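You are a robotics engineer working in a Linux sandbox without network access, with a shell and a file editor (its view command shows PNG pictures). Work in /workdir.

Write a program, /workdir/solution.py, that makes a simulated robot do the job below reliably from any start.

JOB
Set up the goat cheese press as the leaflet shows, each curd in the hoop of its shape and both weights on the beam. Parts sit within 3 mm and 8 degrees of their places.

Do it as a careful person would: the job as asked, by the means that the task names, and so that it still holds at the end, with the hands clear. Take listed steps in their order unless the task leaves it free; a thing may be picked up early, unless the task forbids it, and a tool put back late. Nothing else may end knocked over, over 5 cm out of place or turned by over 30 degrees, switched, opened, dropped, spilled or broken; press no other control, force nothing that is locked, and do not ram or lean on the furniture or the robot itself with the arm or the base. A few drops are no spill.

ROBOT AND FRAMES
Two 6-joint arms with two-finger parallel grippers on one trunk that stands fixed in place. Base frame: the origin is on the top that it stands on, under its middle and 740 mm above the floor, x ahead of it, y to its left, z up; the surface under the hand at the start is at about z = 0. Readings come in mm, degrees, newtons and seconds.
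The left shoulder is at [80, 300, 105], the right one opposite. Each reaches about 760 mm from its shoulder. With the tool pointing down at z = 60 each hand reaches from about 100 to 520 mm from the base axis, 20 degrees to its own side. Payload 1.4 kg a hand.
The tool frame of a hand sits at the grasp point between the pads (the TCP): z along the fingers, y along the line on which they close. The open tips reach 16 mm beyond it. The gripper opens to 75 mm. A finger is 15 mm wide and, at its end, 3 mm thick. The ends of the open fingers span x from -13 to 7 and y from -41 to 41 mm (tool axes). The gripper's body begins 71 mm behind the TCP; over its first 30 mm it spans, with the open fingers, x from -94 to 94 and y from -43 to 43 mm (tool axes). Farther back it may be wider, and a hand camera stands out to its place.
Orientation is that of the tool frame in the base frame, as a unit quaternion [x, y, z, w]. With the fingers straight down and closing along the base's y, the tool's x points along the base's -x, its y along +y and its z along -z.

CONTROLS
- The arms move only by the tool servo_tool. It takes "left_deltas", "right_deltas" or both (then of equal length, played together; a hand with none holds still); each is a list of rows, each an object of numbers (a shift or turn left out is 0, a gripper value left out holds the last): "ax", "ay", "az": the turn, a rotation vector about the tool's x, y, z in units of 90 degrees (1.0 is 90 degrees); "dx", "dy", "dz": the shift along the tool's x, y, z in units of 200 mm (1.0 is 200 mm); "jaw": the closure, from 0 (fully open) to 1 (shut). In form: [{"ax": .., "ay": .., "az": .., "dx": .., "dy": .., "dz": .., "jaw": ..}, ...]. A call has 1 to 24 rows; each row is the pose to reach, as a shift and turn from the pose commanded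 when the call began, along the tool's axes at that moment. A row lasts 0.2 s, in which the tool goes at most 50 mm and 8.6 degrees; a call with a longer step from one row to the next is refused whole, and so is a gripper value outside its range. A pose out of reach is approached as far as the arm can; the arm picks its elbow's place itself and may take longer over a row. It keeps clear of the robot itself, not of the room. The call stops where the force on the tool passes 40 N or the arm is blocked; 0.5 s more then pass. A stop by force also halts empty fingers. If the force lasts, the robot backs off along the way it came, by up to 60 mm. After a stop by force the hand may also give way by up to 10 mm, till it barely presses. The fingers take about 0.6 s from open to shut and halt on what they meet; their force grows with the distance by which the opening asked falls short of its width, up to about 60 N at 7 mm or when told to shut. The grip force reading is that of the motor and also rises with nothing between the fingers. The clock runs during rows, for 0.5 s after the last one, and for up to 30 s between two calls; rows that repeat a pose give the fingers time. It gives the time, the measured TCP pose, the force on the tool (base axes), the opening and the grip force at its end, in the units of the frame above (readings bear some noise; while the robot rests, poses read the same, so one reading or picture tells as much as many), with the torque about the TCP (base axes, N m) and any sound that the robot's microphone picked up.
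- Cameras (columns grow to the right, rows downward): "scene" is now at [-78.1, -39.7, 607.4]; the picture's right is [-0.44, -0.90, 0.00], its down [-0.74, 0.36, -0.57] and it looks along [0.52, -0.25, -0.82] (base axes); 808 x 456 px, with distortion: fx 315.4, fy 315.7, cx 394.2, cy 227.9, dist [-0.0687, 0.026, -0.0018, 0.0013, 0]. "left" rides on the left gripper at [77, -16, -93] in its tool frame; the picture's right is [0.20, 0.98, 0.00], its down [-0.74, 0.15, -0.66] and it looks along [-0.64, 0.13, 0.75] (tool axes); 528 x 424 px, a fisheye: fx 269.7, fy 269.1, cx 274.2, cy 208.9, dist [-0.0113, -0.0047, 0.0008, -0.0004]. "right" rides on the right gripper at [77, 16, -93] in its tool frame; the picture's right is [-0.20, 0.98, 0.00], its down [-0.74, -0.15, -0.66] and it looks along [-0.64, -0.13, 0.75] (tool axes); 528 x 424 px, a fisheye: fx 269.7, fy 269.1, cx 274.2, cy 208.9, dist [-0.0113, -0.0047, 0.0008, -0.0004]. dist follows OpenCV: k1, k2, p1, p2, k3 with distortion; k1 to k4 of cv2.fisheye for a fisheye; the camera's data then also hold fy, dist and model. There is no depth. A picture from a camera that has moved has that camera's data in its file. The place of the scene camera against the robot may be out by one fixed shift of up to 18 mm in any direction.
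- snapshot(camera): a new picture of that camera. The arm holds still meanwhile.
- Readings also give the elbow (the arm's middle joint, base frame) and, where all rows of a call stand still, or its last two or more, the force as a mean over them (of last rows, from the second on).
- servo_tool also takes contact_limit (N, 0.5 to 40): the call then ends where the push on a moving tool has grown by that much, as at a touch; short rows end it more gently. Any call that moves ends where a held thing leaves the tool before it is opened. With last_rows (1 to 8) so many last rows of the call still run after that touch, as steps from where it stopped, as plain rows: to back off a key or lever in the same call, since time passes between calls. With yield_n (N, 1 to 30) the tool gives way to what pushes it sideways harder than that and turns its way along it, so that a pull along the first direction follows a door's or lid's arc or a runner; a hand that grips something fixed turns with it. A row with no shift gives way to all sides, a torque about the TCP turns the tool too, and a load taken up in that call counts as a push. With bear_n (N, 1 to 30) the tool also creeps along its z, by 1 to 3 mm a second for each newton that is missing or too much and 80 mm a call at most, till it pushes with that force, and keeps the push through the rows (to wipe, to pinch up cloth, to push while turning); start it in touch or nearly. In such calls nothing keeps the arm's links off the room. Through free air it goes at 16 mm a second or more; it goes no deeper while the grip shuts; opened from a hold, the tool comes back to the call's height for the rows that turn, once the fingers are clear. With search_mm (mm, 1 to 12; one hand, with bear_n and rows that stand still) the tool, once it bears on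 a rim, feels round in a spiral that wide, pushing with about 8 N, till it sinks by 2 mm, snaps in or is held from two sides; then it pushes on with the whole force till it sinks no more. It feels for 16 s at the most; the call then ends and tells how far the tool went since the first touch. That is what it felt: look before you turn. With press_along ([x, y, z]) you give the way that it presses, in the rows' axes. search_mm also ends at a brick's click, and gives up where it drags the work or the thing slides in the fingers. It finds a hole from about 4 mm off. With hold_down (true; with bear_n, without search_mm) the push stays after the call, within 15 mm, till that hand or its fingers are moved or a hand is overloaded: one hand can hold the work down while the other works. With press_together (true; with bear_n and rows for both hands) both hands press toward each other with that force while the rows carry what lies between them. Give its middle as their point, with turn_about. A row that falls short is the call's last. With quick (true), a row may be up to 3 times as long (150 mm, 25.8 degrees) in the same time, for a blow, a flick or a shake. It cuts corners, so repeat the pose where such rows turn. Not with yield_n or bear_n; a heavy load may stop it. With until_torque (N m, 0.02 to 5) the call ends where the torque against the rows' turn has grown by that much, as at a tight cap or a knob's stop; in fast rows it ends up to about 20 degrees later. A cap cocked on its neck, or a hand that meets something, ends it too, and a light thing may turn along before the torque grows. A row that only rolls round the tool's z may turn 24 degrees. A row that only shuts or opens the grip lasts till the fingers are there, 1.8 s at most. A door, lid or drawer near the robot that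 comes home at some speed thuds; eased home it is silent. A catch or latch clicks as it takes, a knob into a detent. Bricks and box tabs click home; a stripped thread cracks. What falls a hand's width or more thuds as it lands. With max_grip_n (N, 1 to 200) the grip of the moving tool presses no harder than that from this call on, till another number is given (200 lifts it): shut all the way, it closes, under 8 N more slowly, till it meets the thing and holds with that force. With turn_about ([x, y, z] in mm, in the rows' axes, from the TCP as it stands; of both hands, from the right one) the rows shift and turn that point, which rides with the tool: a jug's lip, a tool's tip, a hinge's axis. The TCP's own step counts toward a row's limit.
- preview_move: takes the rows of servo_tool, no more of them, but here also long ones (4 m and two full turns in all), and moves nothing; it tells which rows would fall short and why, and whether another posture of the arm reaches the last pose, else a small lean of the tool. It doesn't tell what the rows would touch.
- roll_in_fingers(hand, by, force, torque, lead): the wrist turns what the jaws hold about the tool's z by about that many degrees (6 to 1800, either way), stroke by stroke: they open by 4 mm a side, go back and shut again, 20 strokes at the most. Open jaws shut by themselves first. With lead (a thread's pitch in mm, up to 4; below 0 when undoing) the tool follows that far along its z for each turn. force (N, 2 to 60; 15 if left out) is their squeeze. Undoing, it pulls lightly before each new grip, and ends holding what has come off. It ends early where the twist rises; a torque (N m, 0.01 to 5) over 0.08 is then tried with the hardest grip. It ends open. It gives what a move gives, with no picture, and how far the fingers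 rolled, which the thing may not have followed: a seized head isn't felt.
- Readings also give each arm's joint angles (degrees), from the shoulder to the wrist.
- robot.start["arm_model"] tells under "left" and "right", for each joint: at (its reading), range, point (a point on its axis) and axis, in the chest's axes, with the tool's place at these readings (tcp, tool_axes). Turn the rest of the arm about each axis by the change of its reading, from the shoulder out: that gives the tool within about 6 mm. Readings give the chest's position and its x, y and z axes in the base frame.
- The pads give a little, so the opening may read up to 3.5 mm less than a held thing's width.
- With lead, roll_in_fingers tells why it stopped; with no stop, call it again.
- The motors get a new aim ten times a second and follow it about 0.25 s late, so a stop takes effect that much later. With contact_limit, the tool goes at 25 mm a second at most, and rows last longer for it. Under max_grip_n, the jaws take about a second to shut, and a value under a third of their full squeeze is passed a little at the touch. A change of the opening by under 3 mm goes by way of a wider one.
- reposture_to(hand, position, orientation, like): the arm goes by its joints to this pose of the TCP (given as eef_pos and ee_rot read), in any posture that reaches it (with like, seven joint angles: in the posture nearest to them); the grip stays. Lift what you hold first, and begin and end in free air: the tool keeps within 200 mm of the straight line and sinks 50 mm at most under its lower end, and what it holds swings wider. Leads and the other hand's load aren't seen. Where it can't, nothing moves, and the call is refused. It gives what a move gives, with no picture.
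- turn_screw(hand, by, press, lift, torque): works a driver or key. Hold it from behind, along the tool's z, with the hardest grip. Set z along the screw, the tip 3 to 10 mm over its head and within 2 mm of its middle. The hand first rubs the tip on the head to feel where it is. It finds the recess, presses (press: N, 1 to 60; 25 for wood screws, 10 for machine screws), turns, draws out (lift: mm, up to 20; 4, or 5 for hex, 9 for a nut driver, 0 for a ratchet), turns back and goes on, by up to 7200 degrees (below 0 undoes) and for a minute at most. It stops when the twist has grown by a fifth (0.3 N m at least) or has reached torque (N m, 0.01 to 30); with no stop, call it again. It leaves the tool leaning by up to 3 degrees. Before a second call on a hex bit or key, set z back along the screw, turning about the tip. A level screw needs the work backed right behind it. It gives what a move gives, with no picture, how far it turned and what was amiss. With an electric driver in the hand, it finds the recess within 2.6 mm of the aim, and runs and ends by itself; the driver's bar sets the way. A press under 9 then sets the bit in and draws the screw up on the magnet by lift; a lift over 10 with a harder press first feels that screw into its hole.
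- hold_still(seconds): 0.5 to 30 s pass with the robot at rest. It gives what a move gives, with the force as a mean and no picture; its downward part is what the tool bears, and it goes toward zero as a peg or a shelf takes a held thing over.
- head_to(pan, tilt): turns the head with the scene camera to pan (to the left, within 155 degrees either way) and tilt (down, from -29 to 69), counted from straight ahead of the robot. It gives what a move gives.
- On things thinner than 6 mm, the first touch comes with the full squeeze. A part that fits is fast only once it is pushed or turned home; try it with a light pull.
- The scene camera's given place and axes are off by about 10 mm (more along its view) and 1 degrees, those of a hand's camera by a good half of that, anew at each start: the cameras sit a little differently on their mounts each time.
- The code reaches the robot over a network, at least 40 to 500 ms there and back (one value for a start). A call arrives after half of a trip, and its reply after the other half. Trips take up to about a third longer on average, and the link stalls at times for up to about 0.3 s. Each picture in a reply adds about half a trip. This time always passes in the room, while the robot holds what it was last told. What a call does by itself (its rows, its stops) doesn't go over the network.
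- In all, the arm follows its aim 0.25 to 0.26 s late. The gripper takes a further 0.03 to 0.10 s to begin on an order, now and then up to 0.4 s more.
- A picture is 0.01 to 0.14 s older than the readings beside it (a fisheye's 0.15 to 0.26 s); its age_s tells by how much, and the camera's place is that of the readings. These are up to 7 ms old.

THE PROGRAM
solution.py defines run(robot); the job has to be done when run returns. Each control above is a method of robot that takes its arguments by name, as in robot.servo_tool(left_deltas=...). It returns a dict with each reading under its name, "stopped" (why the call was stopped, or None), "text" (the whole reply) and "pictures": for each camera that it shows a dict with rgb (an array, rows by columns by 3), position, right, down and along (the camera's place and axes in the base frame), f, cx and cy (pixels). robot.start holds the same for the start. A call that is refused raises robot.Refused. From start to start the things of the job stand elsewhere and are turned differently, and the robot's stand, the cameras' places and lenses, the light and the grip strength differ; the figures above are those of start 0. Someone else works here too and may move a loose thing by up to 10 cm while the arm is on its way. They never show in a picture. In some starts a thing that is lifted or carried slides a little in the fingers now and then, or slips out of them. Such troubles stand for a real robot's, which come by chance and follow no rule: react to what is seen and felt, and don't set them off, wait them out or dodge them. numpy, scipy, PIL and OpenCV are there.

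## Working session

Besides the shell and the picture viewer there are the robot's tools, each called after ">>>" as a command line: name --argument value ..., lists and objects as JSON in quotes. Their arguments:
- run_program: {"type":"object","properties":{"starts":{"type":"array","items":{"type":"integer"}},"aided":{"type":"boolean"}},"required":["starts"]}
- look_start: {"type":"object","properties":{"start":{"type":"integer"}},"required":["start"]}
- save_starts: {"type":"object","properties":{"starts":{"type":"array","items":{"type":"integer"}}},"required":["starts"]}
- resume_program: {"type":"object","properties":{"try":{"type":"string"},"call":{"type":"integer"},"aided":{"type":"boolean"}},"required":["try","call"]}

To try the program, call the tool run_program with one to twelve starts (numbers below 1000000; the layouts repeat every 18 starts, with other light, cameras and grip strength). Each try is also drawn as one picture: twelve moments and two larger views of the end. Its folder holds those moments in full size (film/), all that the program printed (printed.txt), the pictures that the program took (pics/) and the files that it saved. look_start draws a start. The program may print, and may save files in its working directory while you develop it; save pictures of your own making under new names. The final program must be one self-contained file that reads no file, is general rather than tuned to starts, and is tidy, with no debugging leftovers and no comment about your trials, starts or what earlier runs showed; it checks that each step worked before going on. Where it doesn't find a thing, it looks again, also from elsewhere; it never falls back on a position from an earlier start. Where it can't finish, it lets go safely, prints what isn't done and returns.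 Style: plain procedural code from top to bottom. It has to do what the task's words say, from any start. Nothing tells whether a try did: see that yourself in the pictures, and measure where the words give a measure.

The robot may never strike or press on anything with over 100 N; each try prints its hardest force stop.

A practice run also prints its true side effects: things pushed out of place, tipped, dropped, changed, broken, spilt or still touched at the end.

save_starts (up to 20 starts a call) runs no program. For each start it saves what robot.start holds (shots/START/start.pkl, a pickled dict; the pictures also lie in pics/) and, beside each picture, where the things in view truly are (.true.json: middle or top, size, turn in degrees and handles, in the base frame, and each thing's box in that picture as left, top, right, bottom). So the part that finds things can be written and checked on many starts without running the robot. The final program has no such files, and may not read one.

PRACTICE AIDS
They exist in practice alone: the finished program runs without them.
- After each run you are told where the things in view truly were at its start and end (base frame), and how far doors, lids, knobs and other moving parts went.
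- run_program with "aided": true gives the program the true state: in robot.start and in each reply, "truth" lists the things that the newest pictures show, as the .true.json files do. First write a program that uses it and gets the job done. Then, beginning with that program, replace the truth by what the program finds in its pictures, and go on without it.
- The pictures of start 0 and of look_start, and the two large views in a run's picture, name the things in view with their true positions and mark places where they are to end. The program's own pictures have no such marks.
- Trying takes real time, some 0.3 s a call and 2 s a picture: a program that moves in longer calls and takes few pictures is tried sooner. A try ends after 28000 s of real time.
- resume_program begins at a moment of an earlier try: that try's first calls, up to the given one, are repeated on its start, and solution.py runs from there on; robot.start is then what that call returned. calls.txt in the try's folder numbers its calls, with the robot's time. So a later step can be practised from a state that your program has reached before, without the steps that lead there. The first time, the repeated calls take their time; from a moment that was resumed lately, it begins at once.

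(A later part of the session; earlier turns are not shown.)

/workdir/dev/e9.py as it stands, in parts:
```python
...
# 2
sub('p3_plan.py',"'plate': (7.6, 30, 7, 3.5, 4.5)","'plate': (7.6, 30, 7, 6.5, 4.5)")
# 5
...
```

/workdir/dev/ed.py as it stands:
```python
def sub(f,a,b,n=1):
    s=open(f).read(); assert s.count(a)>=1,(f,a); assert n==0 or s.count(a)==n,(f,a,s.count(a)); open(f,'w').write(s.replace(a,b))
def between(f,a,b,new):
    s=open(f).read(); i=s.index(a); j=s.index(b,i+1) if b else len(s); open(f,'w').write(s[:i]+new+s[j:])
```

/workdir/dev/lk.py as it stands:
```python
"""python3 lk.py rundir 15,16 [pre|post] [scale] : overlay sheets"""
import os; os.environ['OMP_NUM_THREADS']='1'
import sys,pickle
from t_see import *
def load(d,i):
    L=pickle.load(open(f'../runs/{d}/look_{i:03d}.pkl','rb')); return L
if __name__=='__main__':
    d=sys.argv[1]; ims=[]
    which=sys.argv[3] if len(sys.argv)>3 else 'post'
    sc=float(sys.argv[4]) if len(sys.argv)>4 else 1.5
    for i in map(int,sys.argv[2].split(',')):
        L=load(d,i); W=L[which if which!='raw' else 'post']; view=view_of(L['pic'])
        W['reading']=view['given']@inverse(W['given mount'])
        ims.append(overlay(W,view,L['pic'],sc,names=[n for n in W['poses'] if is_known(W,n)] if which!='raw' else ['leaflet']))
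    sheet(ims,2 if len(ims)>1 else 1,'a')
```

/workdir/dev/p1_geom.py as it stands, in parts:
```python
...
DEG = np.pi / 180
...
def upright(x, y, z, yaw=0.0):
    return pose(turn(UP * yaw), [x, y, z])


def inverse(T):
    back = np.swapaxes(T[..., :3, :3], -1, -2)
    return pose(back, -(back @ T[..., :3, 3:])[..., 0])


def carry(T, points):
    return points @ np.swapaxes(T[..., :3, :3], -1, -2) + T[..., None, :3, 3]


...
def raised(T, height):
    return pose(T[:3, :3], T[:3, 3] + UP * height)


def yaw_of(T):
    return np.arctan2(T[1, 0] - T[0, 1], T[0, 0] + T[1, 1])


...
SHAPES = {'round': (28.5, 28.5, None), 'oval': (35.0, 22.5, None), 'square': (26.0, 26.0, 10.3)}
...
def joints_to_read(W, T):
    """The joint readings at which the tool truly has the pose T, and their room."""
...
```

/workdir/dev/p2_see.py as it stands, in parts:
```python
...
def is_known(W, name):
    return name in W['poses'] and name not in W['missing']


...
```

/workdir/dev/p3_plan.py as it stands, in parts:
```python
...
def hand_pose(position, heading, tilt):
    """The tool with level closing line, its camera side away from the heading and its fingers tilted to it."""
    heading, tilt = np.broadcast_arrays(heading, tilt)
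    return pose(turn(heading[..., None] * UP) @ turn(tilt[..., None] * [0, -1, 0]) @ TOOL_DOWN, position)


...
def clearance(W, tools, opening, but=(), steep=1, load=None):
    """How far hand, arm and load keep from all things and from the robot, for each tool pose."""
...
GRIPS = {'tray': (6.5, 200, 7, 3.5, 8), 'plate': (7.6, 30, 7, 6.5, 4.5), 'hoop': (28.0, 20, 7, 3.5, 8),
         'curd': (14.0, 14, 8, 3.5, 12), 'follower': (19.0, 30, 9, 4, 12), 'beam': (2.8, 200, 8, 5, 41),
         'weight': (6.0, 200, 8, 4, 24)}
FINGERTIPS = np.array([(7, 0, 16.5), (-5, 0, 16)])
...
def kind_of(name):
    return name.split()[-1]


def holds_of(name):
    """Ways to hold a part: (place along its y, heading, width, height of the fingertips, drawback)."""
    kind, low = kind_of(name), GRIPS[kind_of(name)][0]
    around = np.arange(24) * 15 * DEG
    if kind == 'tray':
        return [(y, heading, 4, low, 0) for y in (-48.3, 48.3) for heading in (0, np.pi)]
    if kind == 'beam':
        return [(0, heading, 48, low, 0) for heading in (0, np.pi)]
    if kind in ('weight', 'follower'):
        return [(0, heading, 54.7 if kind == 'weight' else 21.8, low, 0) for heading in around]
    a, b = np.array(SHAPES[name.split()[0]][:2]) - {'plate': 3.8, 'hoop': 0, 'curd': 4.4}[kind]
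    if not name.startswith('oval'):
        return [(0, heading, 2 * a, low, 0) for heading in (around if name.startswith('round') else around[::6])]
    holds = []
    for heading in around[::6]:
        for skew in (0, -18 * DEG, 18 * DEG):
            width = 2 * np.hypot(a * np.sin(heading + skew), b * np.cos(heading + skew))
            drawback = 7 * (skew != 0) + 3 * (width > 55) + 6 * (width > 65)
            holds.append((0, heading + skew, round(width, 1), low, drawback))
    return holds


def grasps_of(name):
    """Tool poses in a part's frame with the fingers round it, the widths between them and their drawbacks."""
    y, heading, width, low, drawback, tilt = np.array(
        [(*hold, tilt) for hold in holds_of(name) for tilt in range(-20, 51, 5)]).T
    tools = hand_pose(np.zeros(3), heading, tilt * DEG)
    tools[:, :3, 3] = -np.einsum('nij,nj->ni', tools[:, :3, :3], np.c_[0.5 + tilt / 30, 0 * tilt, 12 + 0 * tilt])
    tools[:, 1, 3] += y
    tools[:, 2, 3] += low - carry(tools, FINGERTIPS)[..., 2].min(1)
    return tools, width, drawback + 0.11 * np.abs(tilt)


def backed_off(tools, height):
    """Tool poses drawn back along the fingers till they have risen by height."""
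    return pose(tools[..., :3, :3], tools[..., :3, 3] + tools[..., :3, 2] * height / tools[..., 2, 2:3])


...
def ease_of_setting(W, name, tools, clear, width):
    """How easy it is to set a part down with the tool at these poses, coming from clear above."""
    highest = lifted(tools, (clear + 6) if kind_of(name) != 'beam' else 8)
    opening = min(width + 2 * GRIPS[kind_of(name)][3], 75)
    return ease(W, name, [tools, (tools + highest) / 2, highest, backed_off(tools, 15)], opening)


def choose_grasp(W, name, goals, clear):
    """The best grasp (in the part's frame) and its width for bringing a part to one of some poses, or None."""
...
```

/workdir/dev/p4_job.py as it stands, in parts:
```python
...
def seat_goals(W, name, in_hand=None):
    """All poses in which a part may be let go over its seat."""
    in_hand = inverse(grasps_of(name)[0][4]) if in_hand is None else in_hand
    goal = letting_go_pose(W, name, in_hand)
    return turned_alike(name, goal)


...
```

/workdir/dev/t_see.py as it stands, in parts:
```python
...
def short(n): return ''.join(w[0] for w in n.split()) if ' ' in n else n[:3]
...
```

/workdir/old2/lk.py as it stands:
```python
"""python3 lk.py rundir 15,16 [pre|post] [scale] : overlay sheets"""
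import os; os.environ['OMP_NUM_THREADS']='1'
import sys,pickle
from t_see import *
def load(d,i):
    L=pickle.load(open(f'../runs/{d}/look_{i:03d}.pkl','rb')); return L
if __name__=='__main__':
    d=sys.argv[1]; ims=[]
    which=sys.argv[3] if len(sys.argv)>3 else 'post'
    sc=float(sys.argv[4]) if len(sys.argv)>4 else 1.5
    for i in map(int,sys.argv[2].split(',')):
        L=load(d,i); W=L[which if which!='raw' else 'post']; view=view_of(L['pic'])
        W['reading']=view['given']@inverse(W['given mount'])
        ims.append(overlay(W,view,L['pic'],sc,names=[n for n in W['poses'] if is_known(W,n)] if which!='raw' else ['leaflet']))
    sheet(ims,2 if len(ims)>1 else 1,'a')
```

View /workdir/runs/023_start114/film.png

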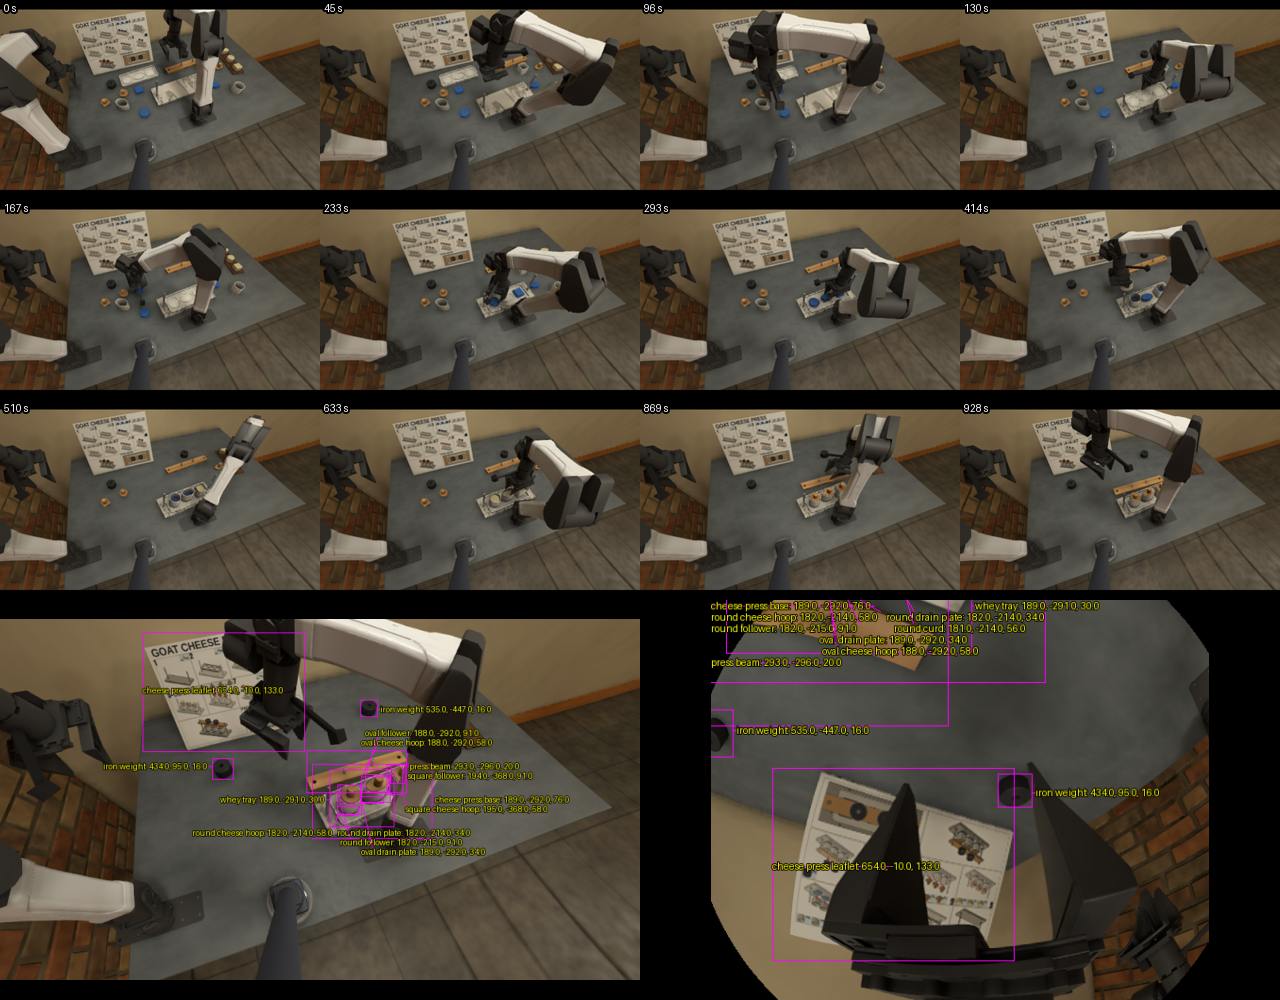

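```bash
cd /workdir/dev; export OMP_NUM_THREADS=1; ls ../runs/023_start114/state_* | tr '\n' ' '; cat > t_x.py <<'E'
from lk import *
import p4_job as J
from p4_job import *
np.set_printoptions(precision=1,suppress=True,linewidth=200)
W=pickle.load(open('../runs/023_start114/state_457.pkl','rb'))
print(W['poses']['base'][:3,3],yaw_of(W['poses']['base'])/DEG,W['arm']['foot'],W['arm']['ranges']/DEG,W['cal'][:6]/DEG,W['cal'][10:13])
tools,widths,dr=grasps_of('beam'); goals=seat_goals(W,'beam')
for x in (0,20,92,-92):
  for t in tools[:15:2]:
    t=t.copy(); t[0,3]+=x
    for g in goals:
        T=g@t; o=[]
        for h in (0,8,44):
            q,room=joints_to_read(W,raised(T,h)[None]); o.append((room[0]/DEG,clearance(W,raised(T,h)[None],58,['beam'],4)[0]))
        print(x,T[:3,3],T[:3,2],q[0]/DEG,np.array(o).ravel())
E
python3 t_x.py
```

```text
../runs/023_start114/state_134.pkl ../runs/023_start114/state_169.pkl ../runs/023_start114/state_199.pkl ../runs/023_start114/state_229.pkl ../runs/023_start114/state_24.pkl ../runs/023_start114/state_269.pkl ../runs/023_start114/state_298.pkl ../runs/023_start114/state_323.pkl ../runs/023_start114/state_344.pkl ../runs/023_start114/state_374.pkl ../runs/023_start114/state_400.pkl ../runs/023_start114/state_432.pkl ../runs/023_start114/state_457.pkl ../runs/023_start114/state_474.pkl ../runs/023_start114/state_490.pkl ../runs/023_start114/state_505.pkl ../runs/023_start114/state_519.pkl ../runs/023_start114/state_536.pkl ../runs/023_start114/state_551.pkl ../runs/023_start114/state_64.pkl ../runs/023_start114/state_95.pkl [ 185.4 -294.8    0.1] -85.81122080830964 [  59.9 -299.9    0. ] [[-148.  173.]
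 [ -88.  118.]
 [   2.  155.]
 [ -88.   88.]
 [   2.  178.]
 [-118.  118.]] [-1.   0.6 -0.5 -0.1 -2.2 -2.7] [-0.3 -2.2 -2.7]
0 [ 185.7 -298.7  130.6] [-0.   0.3 -0.9] [-33.3 -19.5 115.4  97.2  77.1  52.9] [ 0.6 19.  -1.2 28.  -9.2 39.7]
0 [ 185.1 -290.8  130.6] [ 0.  -0.3 -0.9] [ 41.4 -19.8 115.4  96.7 107.5 -49.4] [ 1.  19.  -0.8 28.  -8.7 39.6]
0 [ 185.6 -297.   130.5] [-0.   0.2 -1. ] [-25.  -24.3 114.6  95.1  83.9  62.4] [ 2.2 19.   0.5 28.7 -7.1 41. ]
0 [ 185.2 -292.5  130.5] [ 0.  -0.2 -1. ] [ 32.8 -24.3 114.5  94.9 100.4 -59.1] [ 2.5 19.   0.8 28.9 -6.9 41.3]
0 [ 185.4 -295.3  130.4] [ 0.  0. -1.] [-14.3 -27.8 114.   94.1  92.4  73.4] [ 2.9 19.1  1.3 27.  -6.1 41.3]
0 [ 185.4 -294.3  130.4] [ 0.  0. -1.] [ 22.  -27.3 113.7  94.1  91.7 -70.3] [ 3.  19.1  1.3 26.9 -6.1 41.4]
0 [ 185.3 -293.5  131.3] [ 0.  -0.2 -1. ] [ -1.5 -29.2 113.2  95.1 102.1  86.1] [ 1.8 19.1  0.2 25.9 -7.1 40.9]
0 [ 185.5 -296.   131.3] [-0.   0.2 -1. ] [  9.2 -28.2 112.8  95.4  81.9 -83. ] [ 1.6 19.2 -0.1 26.2 -7.4 41.2]
0 [ 185.2 -291.8  131.8] [ 0.  -0.3 -0.9] [ 12.2 -28.2 112.7  98.3 111.9 100.3] [ -1.4  19.1  -3.   25.9 -10.3  40.8]
0 [ 185.6 -297.8  131.8] [-0.   0.3 -0.9] [ -4.1 -26.8 112.1  98.8  72.4 -97. ] [ -1.8  19.1  -3.4  26.1 -10.8  40.9]
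0 [ 185.1 -290.1  131.6] [ 0.  -0.5 -0.9] [ 25.  -24.9 112.6 103.5 120.  115.3] [ -6.3  12.2  -8.   19.  -15.5  40.8]
0 [ 185.8 -299.4  131.6] [-0.   0.5 -0.9] [ -16.2  -23.3  111.9  104.1   64.6 -111.5] [ -6.7  12.5  -8.5  19.2 -16.1  40.4]
0 [ 185.  -288.5  131. ] [ 0.  -0.6 -0.8] [ 35.6 -19.9 113.2 109.7 125.6 130. ] [-12.2  -4.3 -13.9  -0.9 -21.7  30.2]
0 [ 185.9 -301.   131. ] [-0.   0.6 -0.8] [ -26.3  -18.1  112.4  110.2   59.3 -125.6] [-12.5  -3.8 -14.3  -0.5 -22.2  30.3]
0 [ 184.8 -287.   129.8] [ 0.1 -0.8 -0.6] [ 43.8 -13.9 114.7 115.7 128.7 143.4] [-25.6  -5.9 -25.6  -5.9 -27.7   8. ]
0 [ 186.  -302.5  129.8] [-0.1  0.8 -0.6] [ -34.   -12.1  113.7  116.    56.2 -138.5] [-20.6  -5.4 -20.6  -5.4 -28.    8.3]
20 [ 187.2 -318.6  130.6] [-0.   0.3 -0.9] [-38.2 -16.3 113.3  97.3  78.3  47.9] [ 0.6  8.8 -1.3 16.1 -9.3 39.9]
20 [ 183.7 -270.9  130.6] [ 0.  -0.3 -0.9] [ 46.5 -16.7 113.4  97.  106.3 -44.2] [ 0.8  8.8 -1.  16.1 -9.  39.7]
20 [ 187.  -316.9  130.5] [-0.   0.2 -1. ] [-31.1 -21.7 113.1  94.9  84.6  56.3] [ 2.6 22.5  0.9 30.3 -6.9 41.7]
20 [ 183.8 -272.6  130.5] [ 0.  -0.2 -1. ] [ 39.1 -21.9 113.   94.7  99.7 -52.9] [ 2.8 22.4  1.  29.5 -6.7 41.2]
20 [ 186.9 -315.2  130.4] [ 0.  0. -1.] [-21.7 -26.1 113.2  93.3  92.5  66.1] [ 3.9 22.4  2.2 28.6 -5.3 42.2]
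20 [ 183.9 -274.3  130.4] [ 0.  0. -1.] [ 29.4 -25.9 112.9  93.4  91.5 -62.9] [ 3.8 22.3  2.1 27.6 -5.4 41.4]
20 [ 186.8 -313.4  131.3] [ 0.  -0.2 -1. ] [ -9.9 -28.8 113.1  93.4 102.   77.6] [ 3.5 22.8  1.9 27.8 -5.4 42.6]
20 [ 184.  -276.1  131.3] [-0.   0.2 -1. ] [ 17.5 -28.1 112.7  93.8  81.9 -74.6] [ 3.2 22.7  1.5 26.6 -5.8 41.5]
20 [ 186.7 -311.7  131.8] [ 0.  -0.3 -0.9] [  3.6 -29.2 113.2  95.7 112.2  91.1] [ 1.2 23.2 -0.5 28.4 -7.7 43.2]
20 [ 184.2 -277.8  131.8] [-0.   0.3 -0.9] [  4.3 -28.  112.6  96.4  71.9 -88.1] [ 0.6 23.1 -1.1 26.9 -8.4 41.8]
20 [ 186.5 -310.   131.6] [ 0.  -0.5 -0.9] [ 17.  -27.1 113.6 100.4 121.4 106.3] [ -3.4  23.9  -5.1  29.1 -12.4  44. ]
20 [ 184.3 -279.5  131.6] [-0.   0.5 -0.9] [  -8.6  -25.6  112.9  101.3   63.1 -103. ] [ -4.1  23.7  -5.8  28.8 -13.3  42.3]
20 [ 186.4 -308.4  131. ] [ 0.  -0.6 -0.8] [ 28.7 -22.9 114.6 106.8 128.1 122.2] [ -9.4   9.4 -11.2  11.3 -18.8  35.8]
20 [ 184.4 -281.1  131. ] [-0.   0.6 -0.8] [ -19.7  -21.2  113.9  107.6   56.7 -118.3] [-10.    9.7 -11.8  11.6 -19.6  36. ]
20 [ 186.3 -306.9  129.8] [ 0.1 -0.8 -0.6] [ 38.  -17.3 116.5 113.5 132.  137.4] [-19.7   6.5 -19.6   6.5 -25.5  15.7]
20 [ 184.5 -282.6  129.8] [-0.1  0.8 -0.6] [ -28.5  -15.5  115.7  114.    53.  -132.9] [-16.    6.8 -17.9   6.8 -26.   16. ]
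92 [ 192.4 -390.4  130.6] [-0.   0.3 -0.9] [-51.   -3.6 103.1  97.5  81.9  35.4] [ 0.5 23.1 -1.4 23.1 -9.5 37. ]
92 [ 178.4 -199.1  130.6] [ 0.  -0.3 -0.9] [ 59.9  -4.4 103.3  97.4 102.6 -31. ] [ 0.6 22.9 -1.3 23.1 -9.4 37. ]
92 [ 192.3 -388.8  130.5] [-0.   0.2 -1. ] [-46.8 -10.4 105.1  93.3  86.8  40.6] [ 4.5 21.9  2.7 24.  -5.3 40.9]
92 [ 178.5 -200.8  130.5] [ 0.  -0.2 -1. ] [ 55.5 -11.  105.3  93.4  97.5 -36.5] [ 4.5 21.3  2.7 24.  -5.4 40.9]
92 [ 192.2 -387.   130.4] [ 0.  0. -1.] [-41.3 -17.  107.6  89.5  92.8  46.5] [ 8.1 20.7  6.4 27.2 -1.5 45.4]
92 [ 178.7 -202.5  130.4] [ 0.  0. -1.] [ 49.6 -17.3 107.6  89.8  91.2 -42.6] [ 7.9 20.4  6.1 27.2 -1.8 45.3]
92 [ 192.  -385.2  131.3] [ 0.  -0.2 -1. ] [-34.  -22.8 110.   86.6 100.5  53.2] [10.8 21.1  9.1 32.1  1.4 48.7]
92 [ 178.8 -204.3  131.3] [-0.   0.2 -1. ] [ 42.  -22.9 109.8  87.1  83.2 -49.7] [10.3 20.8  8.5 32.1  0.9 48.7]
92 [ 191.9 -383.5  131.8] [ 0.  -0.3 -0.9] [-24.7 -27.7 112.7  84.8 109.9  61.4] [12.3 21.5 10.6 37.   3.2 48.7]
92 [ 178.9 -206.   131.8] [-0.   0.3 -0.9] [ 32.4 -27.3 112.4  85.7  73.6 -58.3] [11.4 21.2  9.7 37.   2.3 48.7]
92 [ 191.8 -381.8  131.6] [ 0.  -0.5 -0.9] [-13.5 -30.8 115.5  84.9 120.8  71.4] [11.9 21.9 10.3 39.   3.1 51.3]
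92 [ 179.  -207.7  131.6] [-0.   0.5 -0.9] [ 21.1 -29.9 114.9  86.4  62.7 -68.8] [10.6 21.6  9.  39.2  1.6 51.2]
92 [ 191.7 -380.2  131. ] [ 0.  -0.6 -0.8] [ -1.3 -31.5 118.2  88.  132.2  84.4] [ 8.8 22.3  7.2 37.1 -0.  52.2]
92 [ 179.2 -209.3  131. ] [-0.   0.6 -0.8] [  9.  -30.  117.5  90.   51.7 -82.2] [ 7.1 22.   5.4 37.4 -2.  52.2]
92 [ 191.6 -378.7  129.8] [ 0.1 -0.8 -0.6] [ 10.6 -29.3 121.1  94.8 142.  101.1] [ 2.5 15.8  0.8 20.9 -6.8 51.1]
92 [ 179.3 -210.8  129.8] [-0.1  0.8 -0.6] [ -2.5 -27.3 120.3  97.   42.5 -99.2] [ 0.5 14.1 -1.3 19.5 -9.  50.1]
-92 [ 179.  -206.9  130.6] [-0.   0.3 -0.9] [ -0.2 -30.3 121.   91.7  72.   87.3] [ 5.6 21.5  3.8 31.6 -3.7 47.6]
-92 [ 191.8 -382.6  130.6] [ 0.  -0.3 -0.9] [  8.  -29.7 120.7  90.7 112.2 -84.1] [ 6.6 21.8  4.9 32.3 -2.7 47.6]
-92 [ 178.9 -205.2  130.5] [-0.   0.2 -1. ] [ 11.9 -30.3 117.5  91.9  81.8  99.7] [ 5.1 21.1  3.4 38.3 -3.9 47.6]
-92 [ 192.  -384.3  130.5] [ 0.  -0.2 -1. ] [ -3.7 -29.3 117.1  91.3 102.3 -96.1] [ 5.8 21.4  4.1 38.  -3.3 47.7]
-92 [ 178.7 -203.5  130.4] [ 0.  0. -1.] [ 24.2 -27.9 114.   94.1  91.6 111.9] [ 2.9 20.9  1.3 40.1 -6.1 47.9]
-92 [ 192.1 -386.   130.4] [ 0.  0. -1.] [ -15.5  -26.6  113.4   93.8   92.6 -107.7] [ 3.4 21.2  1.7 39.9 -5.8 47.9]
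-92 [ 178.6 -201.7  131.3] [ 0.  -0.2 -1. ] [ 35.4 -23.5 110.2  98.4 100.2 123.4] [ -5.6  23.6  -5.6  42.7 -10.4  48.6]
-92 [ 192.2 -387.8  131.3] [-0.   0.2 -1. ] [ -26.1  -21.9  109.5   98.2   84.2 -118.7] [ -0.9  22.9  -2.6  42.6 -10.2  48.7]
-92 [ 178.5 -200.   131.8] [ 0.  -0.3 -0.9] [ 44.6 -17.7 106.9 103.8 106.9 133.9] [-16.1  23.2 -16.1  41.7 -15.9  49.4]
-92 [ 192.4 -389.5  131.8] [-0.   0.3 -0.9] [ -34.8  -16.   106.   103.7   77.7 -128.8] [-10.9  23.7 -10.9  41.7 -15.7  49.4]
-92 [ 178.3 -198.3  131.6] [ 0.  -0.5 -0.9] [ 51.9 -11.1 104.2 109.6 111.7 143.3] [-25.5  22.9 -25.5  38.2 -25.3  50.2]
-92 [ 192.5 -391.2  131.6] [-0.   0.5 -0.9] [ -41.7   -9.4  103.1  109.7   73.  -137.8] [-20.   23.2 -19.9  38.3 -21.7  50.2]
-92 [ 178.2 -196.7  131. ] [ 0.  -0.6 -0.8] [ 57.4  -4.3 102.2 115.4 114.9 151.6] [-33.8  22.6 -33.7  32.8 -33.6  47.8]
-92 [ 192.6 -392.8  131. ] [-0.   0.6 -0.8] [ -47.    -2.5  101.   115.5   69.8 -145.9] [-28.1  22.9 -28.   32.8 -27.9  47.8]
-92 [ 178.1 -195.2  129.8] [ 0.1 -0.8 -0.6] [ 61.6   2.7 101.  120.8 116.9 158.9] [-41.1  16.4 -41.1  24.1 -40.9  43.4]
-92 [ 192.7 -394.3  129.8] [-0.1  0.8 -0.6] [ -51.     4.4   99.6  121.    67.7 -153.1] [-35.3  16.4 -35.2  24.1 -35.1  45. ]
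```

```bash
cd /workdir/dev; export OMP_NUM_THREADS=1; cat nominal.py; cat bias2.py | head -40; for s in 122 118 114 117; do grep "SEATED" ../runs/023_start$s/dbg.txt | head -13; echo; done
```

```text
import sys,glob,pickle,collections,re,numpy as np
import p4_job as J
from p4_job import *
D=collections.defaultdict(list)
for d in sum([sorted(glob.glob(f'../runs/{p}_start*')) for p in sys.argv[1:]],[]):
    fs=sorted(glob.glob(d+'/state_*.pkl'),key=lambda s:int(re.findall(r'(\d+)\.pkl',s)[0]))
    Ws=[pickle.load(open(f,'rb')) for f in fs]+[pickle.load(open(f,'rb'))['post'] for f in sorted(glob.glob(d+'/look_*.pkl'))[-1:]]
    had=set()
    for W in Ws:
        if not W['seated']-had: continue
        B=J.level(W['poses']['base']); tray=B@upright(0,0,SLAB_TOP,0 if B[1,0]<0 else np.pi)
        for n in W['seated']-had:
            c=carry(inverse(tray),W['poses'][n][None,:3,3])[0]; k=kind_of(n)
            u=RING_PLACES[n.split()[0]] if k in J.STACK else np.sign(c[0])*45 if k=='weight' else 0
            D[k].append((c[0]-u,c[1],d[8:],n))
        had=set(W['seated'])
for k,v in D.items():
    a=np.array([x[:2] for x in v]); r=np.hypot(*a.T)
    print(f'{k:9}',len(v),'mean',a.mean(0).round(2),'sd',a.std(0).round(2),'pct50/90/max',np.percentile(r,[50,90,100]).round(1),[(x[2][4:],x[3],round(float(q),1)) for x,q in zip(v,r) if q>2.3])
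import re,sys,glob,collections,numpy as np
D=collections.defaultdict(list)
num=lambda s:np.array(s.split(),float)
for f in sum([glob.glob(f'../runs/{p}_start*/dbg.txt') for p in sys.argv[1:]],[]):
    for blk in open(f).read().split('\nput_in_place ')[1:]:
        if blk.startswith('->') or 'set_in_seat -> True' not in blk or 'SEATED?' not in blk: continue
        name=blk.split(' (')[0]; k=name.split()[-1]
        a,b=blk.rsplit('line_up -> True',1); b,c=b.split('set_in_seat -> True',1)
        def last(t):
            m=re.findall(r"vs seat \[([^\]]*)\].*?(?:err \[([^\]]*)\])?\n",t)
            return (num(m[-1][0])[:2], num(m[-1][1])[:2] if m[-1][1] else np.array([np.nan]*2))
        try: r=np.r_[last(a+'\n')+last(b+'\n')+last(c+'\n')]
        except Exception as e: continue
        if np.nanmax(np.abs(r))<8: D[k].append(r)
np.set_printoptions(precision=1,suppress=True,linewidth=200)
print('cols: lineup est xy, err xy | descended est, err | inspected est, err')
for k,v in D.items(): print(f'{k:9}',len(v),np.nanmean(v,0),'\n            ',np.nanstd(v,0))
SEATED? tray est True [1.5 -0.1 0.0 -0.0] true True [1.0 -1.0 0.0 0.0 0.0]
SEATED? square plate est True [0.9 0.1 0.1 -0.4] true True [2.0 -0.8 0.0 0.0 0.0]
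SEATED? round plate est True [0.3 0.0 0.0 0.0] true True [0.9 -1.3 0.0 0.0 0.0]
SEATED? oval plate est True [1.1 0.1 0.0 -0.9] true True [0.9 -2.1 0.0 0.0 -1.0]
SEATED? square hoop est True [1.1 0.1 0.1 -0.5] true True [1.0 -0.8 0.0 0.0 -1.0]
SEATED? round hoop est True [0.6 0.0 0.0 0.0] true True [0.9 -1.3 0.0 0.0 0.0]
SEATED? oval hoop est True [1.2 0.1 0.0 0.1] true True [0.9 -3.1 0.0 0.0 -1.0]
SEATED? square curd est True [1.4 -0.0 0.1 0.1] true True [1.0 -1.8 0.0 0.0 -1.0]
SEATED? round curd est True [0.7 -0.1 0.1 0.0] true True [0.9 -0.3 0.0 0.0 0.0]
SEATED? oval curd est True [1.5 -0.1 0.1 -0.3] true True [-0.1 -3.0 0.0 0.0 -1.0]
SEATED? square follower est True [0.2 -0.0 0.2 -0.4] true True [1.0 -0.8 0.0 0.0 -1.0]
SEATED? round follower est True [1.1 -0.0 0.1 0.0] true True [1.9 -1.3 0.0 0.0 0.0]
SEATED? oval follower est True [0.8 -0.0 0.0 0.1] true True [0.9 -3.1 0.0 0.0 -1.0]

SEATED? tray est True [1.4 -0.0 0.0 -0.2] true True [1.0 1.0 0.0 0.0 0.0]
SEATED? square plate est True [2.1 0.1 0.0 0.2] true True [1.1 -1.2 0.0 0.0 0.0]
SEATED? round plate est True [1.7 0.0 0.0 0.0] true True [1.0 -1.7 0.0 0.0 0.0]
SEATED? oval plate est True [1.1 0.0 0.0 0.3] true True [2.0 -0.9 0.0 0.0 1.0]
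SEATED? square hoop est True [0.8 0.1 0.0 -0.1] true True [0.1 -0.3 0.0 0.0 0.0]
SEATED? round hoop est True [0.8 0.1 0.0 0.0] true True [1.0 -2.7 0.0 0.0 0.0]
SEATED? oval hoop est True [0.9 0.1 0.1 0.3] true True [2.1 -1.9 0.0 0.0 1.0]
SEATED? square curd est True [1.4 0.0 0.0 0.3] true True [0.1 -1.3 0.0 0.0 1.0]
SEATED? round curd est True [0.4 -0.0 0.0 0.0] true True [1.0 -1.7 0.0 0.0 0.0]
SEATED? oval curd est True [0.7 -0.1 0.0 0.5] true True [1.0 0.1 0.0 0.0 1.0]
SEATED? square follower est True [0.9 -0.0 0.0 -0.6] true True [0.0 0.7 0.0 0.0 0.0]
SEATED? round follower est True [0.5 -0.0 0.1 0.0] true True [0.0 -1.7 0.0 0.0 0.0]
SEATED? oval follower est True [0.8 -0.0 0.1 0.3] true True [1.0 0.1 0.0 0.0 1.0]

SEATED? tray est True [1.2 -0.2 0.1 0.1] true True [-1.1 -0.9 0.0 0.0 0.0]
SEATED? square plate est True [1.1 0.1 0.0 0.1] true True [-0.9 -1.7 0.0 0.0 0.0]
SEATED? round plate est True [0.5 0.1 0.0 0.0] true True [-1.3 -0.1 0.0 0.0 0.0]
SEATED? oval plate est True [1.3 0.1 0.0 -0.5] true True [-2.1 -0.9 0.0 0.0 -1.0]
SEATED? square hoop est True [1.4 -0.0 0.0 -0.2] true True [-1.8 -0.6 0.0 0.0 0.0]
SEATED? round hoop est True [0.3 -0.1 0.1 0.0] true True [-0.3 -0.2 0.0 0.0 0.0]
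SEATED? oval hoop est True [1.6 -0.1 0.2 0.6] true True [-2.0 0.1 0.0 0.0 -1.0]
SEATED? square curd est True [0.9 0.0 0.1 -0.3] true True [-1.9 -1.6 0.0 0.0 0.0]
SEATED? round curd est True [1.0 0.0 0.0 0.0] true True [-0.4 -1.2 0.0 0.0 0.0]
SEATED? oval curd est True [1.5 -0.0 0.1 0.0] true True [-2.1 -0.9 0.0 0.0 0.0]
SEATED? square follower est True [0.4 -0.0 0.1 0.1] true True [-1.9 -1.6 0.0 0.0 0.0]
SEATED? round follower est True [0.2 -0.0 0.1 0.0] true True [0.7 -0.3 0.0 0.0 0.0]
SEATED? oval follower est True [0.7 -0.1 0.1 0.2] true True [-1.1 -1.0 0.0 0.0 0.0]

SEATED? tray est True [0.8 -0.1 0.1 0.0] true True [-0.0 1.0 0.0 0.0 0.0]
SEATED? square plate est True [0.8 -0.1 0.0 -0.3] true True [-1.0 0.7 0.0 0.0 0.0]
SEATED? round plate est True [1.4 -0.0 0.0 0.0] true True [1.0 -1.7 0.0 0.0 0.0]
SEATED? oval plate est True [1.2 0.0 0.0 -0.4] true True [1.0 -0.9 0.0 0.0 0.0]
SEATED? square hoop est True [0.7 0.0 0.1 -0.1] true True [1.0 0.8 0.0 0.0 0.0]
SEATED? round hoop est True [0.9 -0.0 0.0 0.0] true True [1.0 -0.7 0.0 0.0 0.0]
SEATED? oval hoop est True [0.3 -0.0 0.1 0.5] true True [1.0 -0.9 0.0 0.0 0.0]
SEATED? square curd est True [1.4 0.0 0.0 0.3] true True [2.1 -0.2 0.0 0.0 0.0]
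SEATED? round curd est True [0.7 -0.0 0.1 0.0] true True [0.9 0.3 0.0 0.0 0.0]
SEATED? oval curd est True [1.2 -0.0 0.0 -0.1] true True [2.0 -0.9 0.0 0.0 0.0]
SEATED? square follower est True [1.4 -0.1 0.1 0.4] true True [1.0 1.8 0.0 0.0 0.0]
SEATED? round follower est True [0.5 -0.1 0.1 0.0] true True [2.0 -0.7 0.0 0.0 0.0]
SEATED? oval follower est True [0.3 -0.1 0.0 -0.1] true True [1.0 0.1 0.0 0.0 0.0]
```

```bash
cd /workdir/dev; export OMP_NUM_THREADS=1; python3 nominal.py 022; python3 nominal.py 021;  python3 bias2.py 022; python3 bias2.py 023; awk '/put_in_place oval hoop/{c++} /put_in_place square curd/{c++} c==1' ../runs/023_start122/dbg.txt | awk '/line_up/{d=1} d' | cut -c1-220
```

```text
tray      12 mean [0.32 0.22] sd [0.6  0.62] pct50/90/max [0.8 1.4 1.6] []
plate     36 mean [ 0.1 -0.2] sd [0.63 0.65] pct50/90/max [0.8 1.4 1.8] []
hoop      36 mean [ 0.08 -0.38] sd [0.63 0.62] pct50/90/max [0.7 1.5 1.9] []
curd      36 mean [ 0.   -0.35] sd [0.74 0.74] pct50/90/max [0.8 1.9 2.2] []
follower  33 mean [ 0.1  -0.13] sd [0.65 0.63] pct50/90/max [0.6 1.5 2. ] []
beam      11 mean [-0.05  0.08] sd [0.5  0.57] pct50/90/max [0.8 0.9 1. ] []
weight    22 mean [-0.09  0.27] sd [0.45 1.07] pct50/90/max [0.8 1.3 4. ] [('start109', 'second weight', 4.0)]
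tray      12 mean [ 0.23 -0.38] sd [0.43 0.54] pct50/90/max [0.7 1.2 1.4] []
plate     36 mean [ 0.07 -0.95] sd [0.7  0.73] pct50/90/max [1.2 2.1 2.4] [('start99', 'round plate', 2.4)]
hoop      36 mean [-0.24 -0.91] sd [0.69 0.72] pct50/90/max [1.4 2.  2.4] [('start90', 'oval hoop', 2.4)]
curd      36 mean [-0.17 -0.81] sd [0.74 0.79] pct50/90/max [1.1 2.1 3. ] [('start90', 'square curd', 2.8), ('start90', 'oval curd', 3.0)]
follower  36 mean [-0.12 -0.64] sd [0.49 0.78] pct50/90/max [0.8 1.7 2.3] [('start89', 'oval follower', 2.3)]
beam      12 mean [0.05 0.01] sd [0.39 0.56] pct50/90/max [0.7 0.9 1. ] []
weight    22 mean [-0.13 -0.26] sd [0.4  0.58] pct50/90/max [0.6 1.1 1.3] []
cols: lineup est xy, err xy | descended est, err | inspected est, err
tray      12 [ 0.7 -0.1  0.4 -0.1  0.7 -0.4  0.5 -0.3  0.2 -0.3  0.  -0.2] 
             [0.5 0.3 0.5 0.8 0.8 0.6 0.4 0.4 0.6 0.6 0.3 0.4]
plate     36 [ 0.   0.1  0.1 -0.6 -0.1 -0.2  0.2 -0.6 -0.2  0.1 -0.  -0.2] 
             [0.3 0.3 1.9 0.7 0.4 0.5 1.9 0.7 0.4 0.4 1.9 0.5]
hoop      36 [-0.  -0.  -0.1 -0.3 -0.2 -0.1 -0.  -0.3 -0.2 -0.1 -0.1 -0.2] 
             [0.3 0.3 1.8 0.5 0.5 0.6 1.9 0.8 0.5 0.6 1.9 0.6]
curd      36 [ 0.1 -0.  -0.  -0.1 -0.4 -0.1 -0.  -0.1 -0.2  0.  -0.  -0.1] 
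             [0.4 0.3 1.7 0.6 0.6 0.7 1.7 0.5 0.6 0.6 1.8 0.6]
follower  33 [ 0.1 -0.1 -0.2  0.2  0.3 -0.1 -0.1  0.1  0.1 -0.1  0.1  0. ] 
             [0.3 0.4 1.9 0.5 0.7 0.4 2.  0.5 0.5 0.5 1.8 0.5]
beam      11 [-0.2 -0.   0.2 -0.1 -0.   0.2 -0.  -0.   0.1  0.1 -0.1 -0.1] 
             [0.4 0.3 0.4 0.3 0.6 0.8 0.5 0.7 0.6 0.5 0.3 0.6]
weight    13 [ 0.1 -0.1  0.1  0.1  0.6 -0.  -0.1  0.1  0.2 -0.   0.1  0.1] 
             [0.3 0.2 1.7 0.5 0.6 0.3 1.7 0.5 0.6 0.3 1.7 0.4]
cols: lineup est xy, err xy | descended est, err | inspected est, err
tray      12 [ 0.7 -0.   0.6 -0.1  0.8 -0.   0.8 -0.1  0.2 -0.1  0.2 -0.2] 
             [0.8 0.4 0.6 0.8 1.  0.6 0.7 0.7 0.9 0.6 0.3 0.3]
plate     36 [-0.1 -0.   0.1 -0.5 -0.2 -0.2  0.1 -0.7 -0.6  0.1  0.  -0.1] 
             [0.4 0.4 1.5 0.6 0.3 0.4 1.3 0.7 0.5 0.7 1.2 0.5]
hoop      36 [ 0.   0.   0.1 -0.1 -0.   0.1  0.1 -0.1 -0.   0.2  0.1  0. ] 
             [0.4 0.4 1.3 0.6 0.5 0.5 1.3 0.6 0.5 0.6 1.3 0.5]
curd      36 [ 0.   0.2  0.   0.  -0.4  0.   0.1  0.1 -0.4  0.1  0.1  0.1] 
             [0.4 0.3 1.3 0.6 0.7 0.6 1.3 0.6 0.6 0.7 1.3 0.5]
follower  36 [ 0.  -0.  -0.   0.1  0.2 -0.1  0.   0.2  0.  -0.1  0.3  0.2] 
             [0.3 0.3 1.4 0.5 0.8 0.4 1.3 0.5 0.6 0.3 1.4 0.4]
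beam      11 [ 0.1  0.1  0.1  0.2 -0.  -0.1  0.   0.3  0.3 -0.1  0.3  0.3] 
             [0.4 0.4 0.3 0.7 0.4 0.7 0.4 0.5 0.4 0.6 0.4 0.5]
weight    13 [-0.   0.   0.4  0.1  0.5 -0.1  0.3  0.4 -0.1 -0.1  0.2  0.4] 
             [0.2 0.4 1.1 0.4 0.5 0.4 1.2 0.5 0.5 0.4 1.2 0.5]
line_up oval hoop (call 245, real 889s)
 L63 oh81/1 bea99/2 bas100/0 tra73/1 rh83/1 sh100/2 lea86/13  MISSING {'board'} play [-0.8 -0.2 -0.3] tool [289.3 -305.1 96.8]
    oh vs seat [-1.7 0.3 19.4] [0.3 -0.9] inhand [3.0 0.0 44.4] [0.1 -0.1 0.6] | truth z [51.0, 102.0] tilt 0 err [-0.2 -0.0 2.0 -1.0]
  #247 t433 3r 8.6mm   -> [286.9 -298.4 87.7] F [0.2 1.6 0.6] op 44.6 17.7 
  #248 t434 2r 0.8mm   -> [286.2 -298.8 86.8] F [1.2 0.3 0.7] op 44.6 17.6 
  #249 t435 2r 0.8mm   -> [286.8 -299.5 87.2] F [2.6 1.3 0.9] op 44.6 17.7 
  #250 t436 2r 0.6mm   -> [287.0 -299.1 87.0] F [-0.7 0.2 -0.7] op 44.6 17.5 
 L64 oh86/1 bea99/2 bas100/0 tra77/1 rh!59/0 sh100/2  MISSING {'board'} play [-0.2 -0.1 -0.1] tool [290.4 -305.9 87.8]
    oh vs seat [-0.8 -0.6 10.1] [0.4 0.3] inhand [3.1 0.0 44.6] [0.0 0.0 0.5] | truth z [42.0, 93.0] tilt 0 err [-0.1 0.3 0.7 -0.9]
  #252 t438 2r 1.0mm   -> [286.9 -298.6 88.2] F [-0.1 -1.2 -2.2] op 44.6 17.3 
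  #253 t439 2r 0.3mm   -> [287.0 -298.6 88.2] F [0.7 -1.0 -0.8] op 44.6 17.2 
  #254 t440 2r 0.4mm   -> [287.1 -299.3 88.1] F [1.7 0.2 0.3] op 44.6 16.9 
  #255 t441 2r 0.5mm   -> [286.1 -298.9 87.8] F [1.9 1.0 0.6] op 44.6 17.6 
 L65 oh84/0 bea99/1 tra75/2 bas100/0 rh!67/0 sh100/1 lea90/12  MISSING {'board'} play [-0.4 -0.3 -0.1] tool [289.9 -305.5 88.5]
    oh vs seat [-1.2 -0.3 10.9] [0.4 -0.0] inhand [3.1 0.0 44.6] [0.0 0.0 0.5] | truth z [43.0, 93.0] tilt 0 err [0.4 0.6 1.5 -0.2]
  #257 t444 2r 0.9mm   -> [286.9 -298.5 87.9] F [-1.0 -1.0 -0.6] op 44.6 17.0 
  #258 t445 2r 0.4mm   -> [287.8 -299.5 87.6] F [2.6 0.9 0.4] op 44.6 17.6 
  #259 t446 2r 0.9mm   -> [286.4 -299.1 87.3] F [-0.8 0.0 -1.3] op 44.6 17.4 
  #260 t447 2r 0.3mm   -> [287.0 -298.5 88.0] F [-3.2 -1.3 -0.6] op 44.6 18.0 
 L66 oh86/0 bea99/3 bas100/0 tra70/1 rh!66/0 sh100/1 lea86/6  MISSING {'board'} play [0.0 -0.3 -0.3] tool [290.7 -305.4 89.1]
    oh vs seat [-0.4 -0.1 11.4] [0.3 0.1] inhand [3.1 0.1 44.7] [0.0 0.0 0.4] | truth z [44.0, 94.0] tilt 0 err [0.2 0.8 1.0 -0.1]
line_up -> True
  #262 t449 3r 8.0mm  {'contact_limit': 18} -> [287.1 -297.7 80.2] F [0.9 0.3 -0.2] op 44.6 17.5 
 L67 oh90/0 bea99/1 bas100/0 tra81/1 rh!59/1 sh100/1  MISSING {'board'} play [-0.0 -0.2 -0.1] tool [290.5 -304.7 81.1]
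    oh vs seat [-0.2 0.7 3.3] [0.1 0.2] inhand [3.1 0.1 44.7] [0.0 0.1 0.4] | truth z [36.0, 86.0] tilt 0 err [0.2 0.5 0.9 0.0]
  #264 t451 2r 0.7mm   -> [286.8 -297.8 80.1] F [0.9 -0.2 -0.4] op 44.6 17.1 
  #265 t452 2r 0.8mm   -> [287.3 -299.5 80.1] F [-2.1 0.1 -1.0] op 44.6 17.6 
  #266 t453 2r 0.7mm   -> [286.8 -298.5 79.8] F [0.2 -0.3 -0.2] op 44.6 17.5 
  #267 t454 2r 0.3mm   -> [286.3 -298.6 80.6] F [0.8 0.2 -0.2] op 44.6 17.4 
  #268 t455 2r 4.8mm  {'contact_limit': 18} -> [286.0 -298.5 77.1] F [2.7 0.0 5.4] op 44.6 17.3 
 L68 oh90/0 bea99/0 tra84/1 bas100/1 rh!66/0 sh100/1  MISSING {'board'} play [-0.3 -0.1 -0.2] tool [289.6 -305.4 78.1]
    oh vs seat [-1.2 -0.0 0.3] [0.1 0.1] inhand [3.1 0.1 44.7] [0.0 0.1 0.3] | truth z [33.0, 83.0] tilt 0 err [0.2 0.8 0.9 -0.1]
  #270 t457 2r 0.0mm 0.31199999999999994 {'max_grip_n': 200} -> [285.6 -298.7 76.8] F [0.6 0.1 1.7] op 51.5 0.1 
set_in_seat -> True
  #271 t459 5r 42.2mm   -> [285.3 -302.6 117.9] F [0.2 -0.5 -1.4] op 51.5 0.2 
inspect oval hoop (call 271, real 960s)
travel  (call 271, real 960s)
  #272 t462 14r 37.5mm   -> [270.9 -268.1 126.1] F [1.5 1.1 0.3] op 51.5 0.1 
travel -> None
 L69 tra85/1 bas99/0 sf100/2 rh91/3 sw98/1 sh89/1 oh100/0 bea100/0 lea!64/4  MISSING {'board'} play [0.0 0.2 -0.1] tool [271.6 -271.0 125.9]
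    oh vs seat [-1.2 0.1 0.1] [0.0 0.1] | truth z [33.0, 83.0] tilt 0 err [0.2 0.9 0.7 -0.0]
SEATED? oval hoop est True [1.2 0.1 0.0 0.1] true True [0.9 -3.1 0.0 0.0 -1.0]
inspect -> True
put_in_place -> None
```

```bash
cd /workdir/dev; export OMP_NUM_THREADS=1; ls stub*; cat stub_redo.py | head -40; grep -l "state_" *.py; python3 - <<'E'
from ed import *
between('p3_plan.py','def holds_of','def backed_off','''def holds_of(name):
    """Ways to hold a part: (place along its x and y, heading, width, drawback)."""
    kind, around = kind_of(name), np.arange(24) * 15 * DEG
    if kind == 'tray':
        return [(0, y, heading, 4, 0) for y in (-48.3, 48.3) for heading in (0, np.pi)]
    if kind == 'beam':
        return [(x, 0, heading, 48, 4 * (x != 0) + abs(x) / 15) for x in range(-90, 91, 30) for heading in (0, np.pi)]
    if kind in ('weight', 'follower'):
        return [(0, 0, heading, 54.7 if kind == 'weight' else 21.8, 0) for heading in around]
    a, b = np.array(SHAPES[name.split()[0]][:2]) - {'plate': 3.8, 'hoop': 0, 'curd': 4.4}[kind]
    if not name.startswith('oval'):
        return [(0, 0, heading, 2 * a, 0) for heading in (around if name.startswith('round') else around[::6])]
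    holds = []
    for heading in around[::6]:
        for skew in (0, -18 * DEG, 18 * DEG):
            width = 2 * np.hypot(a * np.sin(heading + skew), b * np.cos(heading + skew))
            drawback = 7 * (skew != 0) + 3 * (width > 55) + 6 * (width > 65)
            holds.append((0, 0, heading + skew, round(width, 1), drawback))
    return holds


def grasps_of(name):
    """Tool poses in a part's frame with the fingers round it, the widths between them and their drawbacks."""
    x, y, heading, width, drawback, tilt = np.array(
        [(*hold, tilt) for hold in holds_of(name) for tilt in range(-20, 51, 5)]).T
    tools = hand_pose(np.zeros(3), heading, tilt * DEG)
    pinch = np.einsum('nij,nj->ni', tools[:, :3, :3], np.c_[0.5 + tilt / 30, 0 * tilt, 12 + 0 * tilt])
    tools[:, :3, 3] = np.c_[x, y, 0 * x] - pinch
    tools[:, 2, 3] += GRIPS[kind_of(name)][0] - carry(tools, FINGERTIPS)[..., 2].min(1)
    return tools, width, drawback + 0.11 * np.abs(tilt)


''')
sub('p3_plan.py',"(clear + 6) if kind_of(name) != 'beam' else 8)","(clear + 6) if kind_of(name) != 'beam' else 25)")
E
cat > t_near.py <<'E'
"""feasibility of every step with the base moved near the arm"""
from lk import *
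import p4_job as J,glob,re,multiprocessing as mp
from p4_job import *
np.set_printoptions(precision=1,suppress=True,linewidth=200)
def states(d):
    txt=open(f'../runs/{d}/dbg.txt').read(); out={}
    for m in re.finditer(r"put_in_place ([a-z ]+) \(call (\d+)",txt): out.setdefault(m[1],pickle.load(open(f'../runs/{d}/state_{m[2]}.pkl','rb')))
    return out
def job(a):
    d,x,y=a; o=[]
    for n,W in states(d).items():
        if not is_known(W,n): continue
        sh=upright(*(np.array([x,y])-W['poses']['base'][:2,3]),0)
        for k in W['seated']|{'base'}: W['poses'][k]=sh@W['poses'][k]
        # loose things in the way of the moved base are dropped
        for k in list(W['poses']):
            c=carry(inverse(W['poses']['base']),W['poses'][k][None,:3,3])[0]
            if k not in W['seated']|{'base',n} and abs(c[0])<190 and abs(c[1])<95: del W['poses'][k]
        goals=seat_goals(W,n); dep=GRIPS[kind_of(n)][4]; ch=choose_grasp(W,n,goals,dep)
        if ch is None: o.append(short(n)+':NONE'); continue
        sc=ease_of_setting(W,n,goals@ch[0],dep,ch[1]); T=goals[sc.argmax()]@ch[0]
        room=min(joints_to_read(W,raised(T,h)[None])[1][0] for h in (0,dep+6 if n!='beam' else 25))/DEG; gap=clearance(W,T[None],min(75,ch[1]+2*GRIPS[kind_of(n)][3]),[n],4)[0]
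        if n=='beam': o.append(f'beam x{ch[0][0,3]:.0f} room{room:.1f}')
        elif room<2.5 or gap<3: o.append(f'{short(n)} room{room:.1f} gap{gap:.1f}')
    return f'{d} {x} {y} '+', '.join(o)
if __name__=='__main__':
    jobs=[(d,x,y) for d in sys.argv[1].split(',') for x,y in eval(sys.argv[2])]
    with mp.Pool(2) as p:
        for s in p.imap(job,jobs): print(s,flush=True)
E
time python3 t_near.py 023_start112,023_start115,023_start117,023_start123 "[(165,-295),(180,-295),(200,-295),(220,-295),(240,-295),(270,-295)]"
```

```text
stub.py
stub_cheat.py
stub_redo.py
import os; os.environ['OMP_NUM_THREADS']='1'; os.environ['OPENBLAS_NUM_THREADS']='1'
import sys; sys.path.insert(0,'/workdir/dev')
import dbg
J=dbg.J
def run(robot):
    # practises taking a seated part out and setting it again: one part's first seating is declared bad
    dbg.G['cheat']=False
    parts=['first weight','second weight','beam','oval follower','first weight','oval hoop','round plate','second weight','square follower','tray','square hoop','oval plate']
    s=os.getcwd().rsplit('start',1)[-1]
    part=parts[int(s)%12 if s.isdigit() else int(abs(robot.start['right_eef_pos'][0])*10+abs(robot.start['right_elbow'][2])*10)%12]
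    print('redo',part); n=[0]; seated,setting=J.is_seated,J.set_in_seat
    def s2(W,name):
        out=setting(W,name); n[0]+=(name==part and out); return out
    J.set_in_seat=s2; J.is_seated=lambda W,name: seated(W,name) and not (name==part and n[0]==1)
    dbg.guarded(J.run,robot)
dbg.py
nominal.py
t_leaf3.py
t_way.py
t_x.py
023_start112 165 -295 op:NONE, oh:NONE, oc:NONE, beam x87 room7.9
023_start112 180 -295 oc:NONE, beam x88 room8.0
023_start112 200 -295 oc:NONE, beam x89 room7.9
023_start112 220 -295 oc:NONE, beam x0 room2.6
023_start112 240 -295 oc room7.4 gap2.5, beam x0 room4.1
023_start112 270 -295 beam x0 room5.8
023_start115 165 -295 sp:NONE, op room12.9 gap1.6, sh:NONE, sc:NONE, oc:NONE, beam x88 room7.4, sw:NONE
023_start115 180 -295 sp:NONE, sc:NONE, oc:NONE, beam x88 room8.2
023_start115 200 -295 oc:NONE, beam x58 room5.8
023_start115 220 -295 beam x-0 room1.3
023_start115 240 -295 beam x-0 room2.9
023_start115 270 -295 beam x-0 room4.7
023_start117 165 -295 sp:NONE, op:NONE, oh:NONE, oc room12.0 gap1.9, beam x87 room6.8, sw:NONE
023_start117 180 -295 oc:NONE, beam x87 room7.5
023_start117 200 -295 beam x88 room7.5
023_start117 220 -295 beam x0 room1.1
023_start117 240 -295 beam x0 room2.5
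023_start117 270 -295 beam x0 room4.1
023_start123 165 -295 op:NONE, oh:NONE, oc:NONE, beam x88 room7.7, fw room1.2 gap27.5, sw:NONE
023_start123 180 -295 oc:NONE, beam x88 room8.6
023_start123 200 -295 oc:NONE, beam x58 room6.4
023_start123 220 -295 oc room7.8 gap2.2, beam x-0 room1.7
023_start123 240 -295 oc room12.6 gap2.2, beam x-0 room3.3
023_start123 270 -295 beam x-0 room5.0
real	0m24.582s
user	0m46.457s
sys	0m1.688s
```

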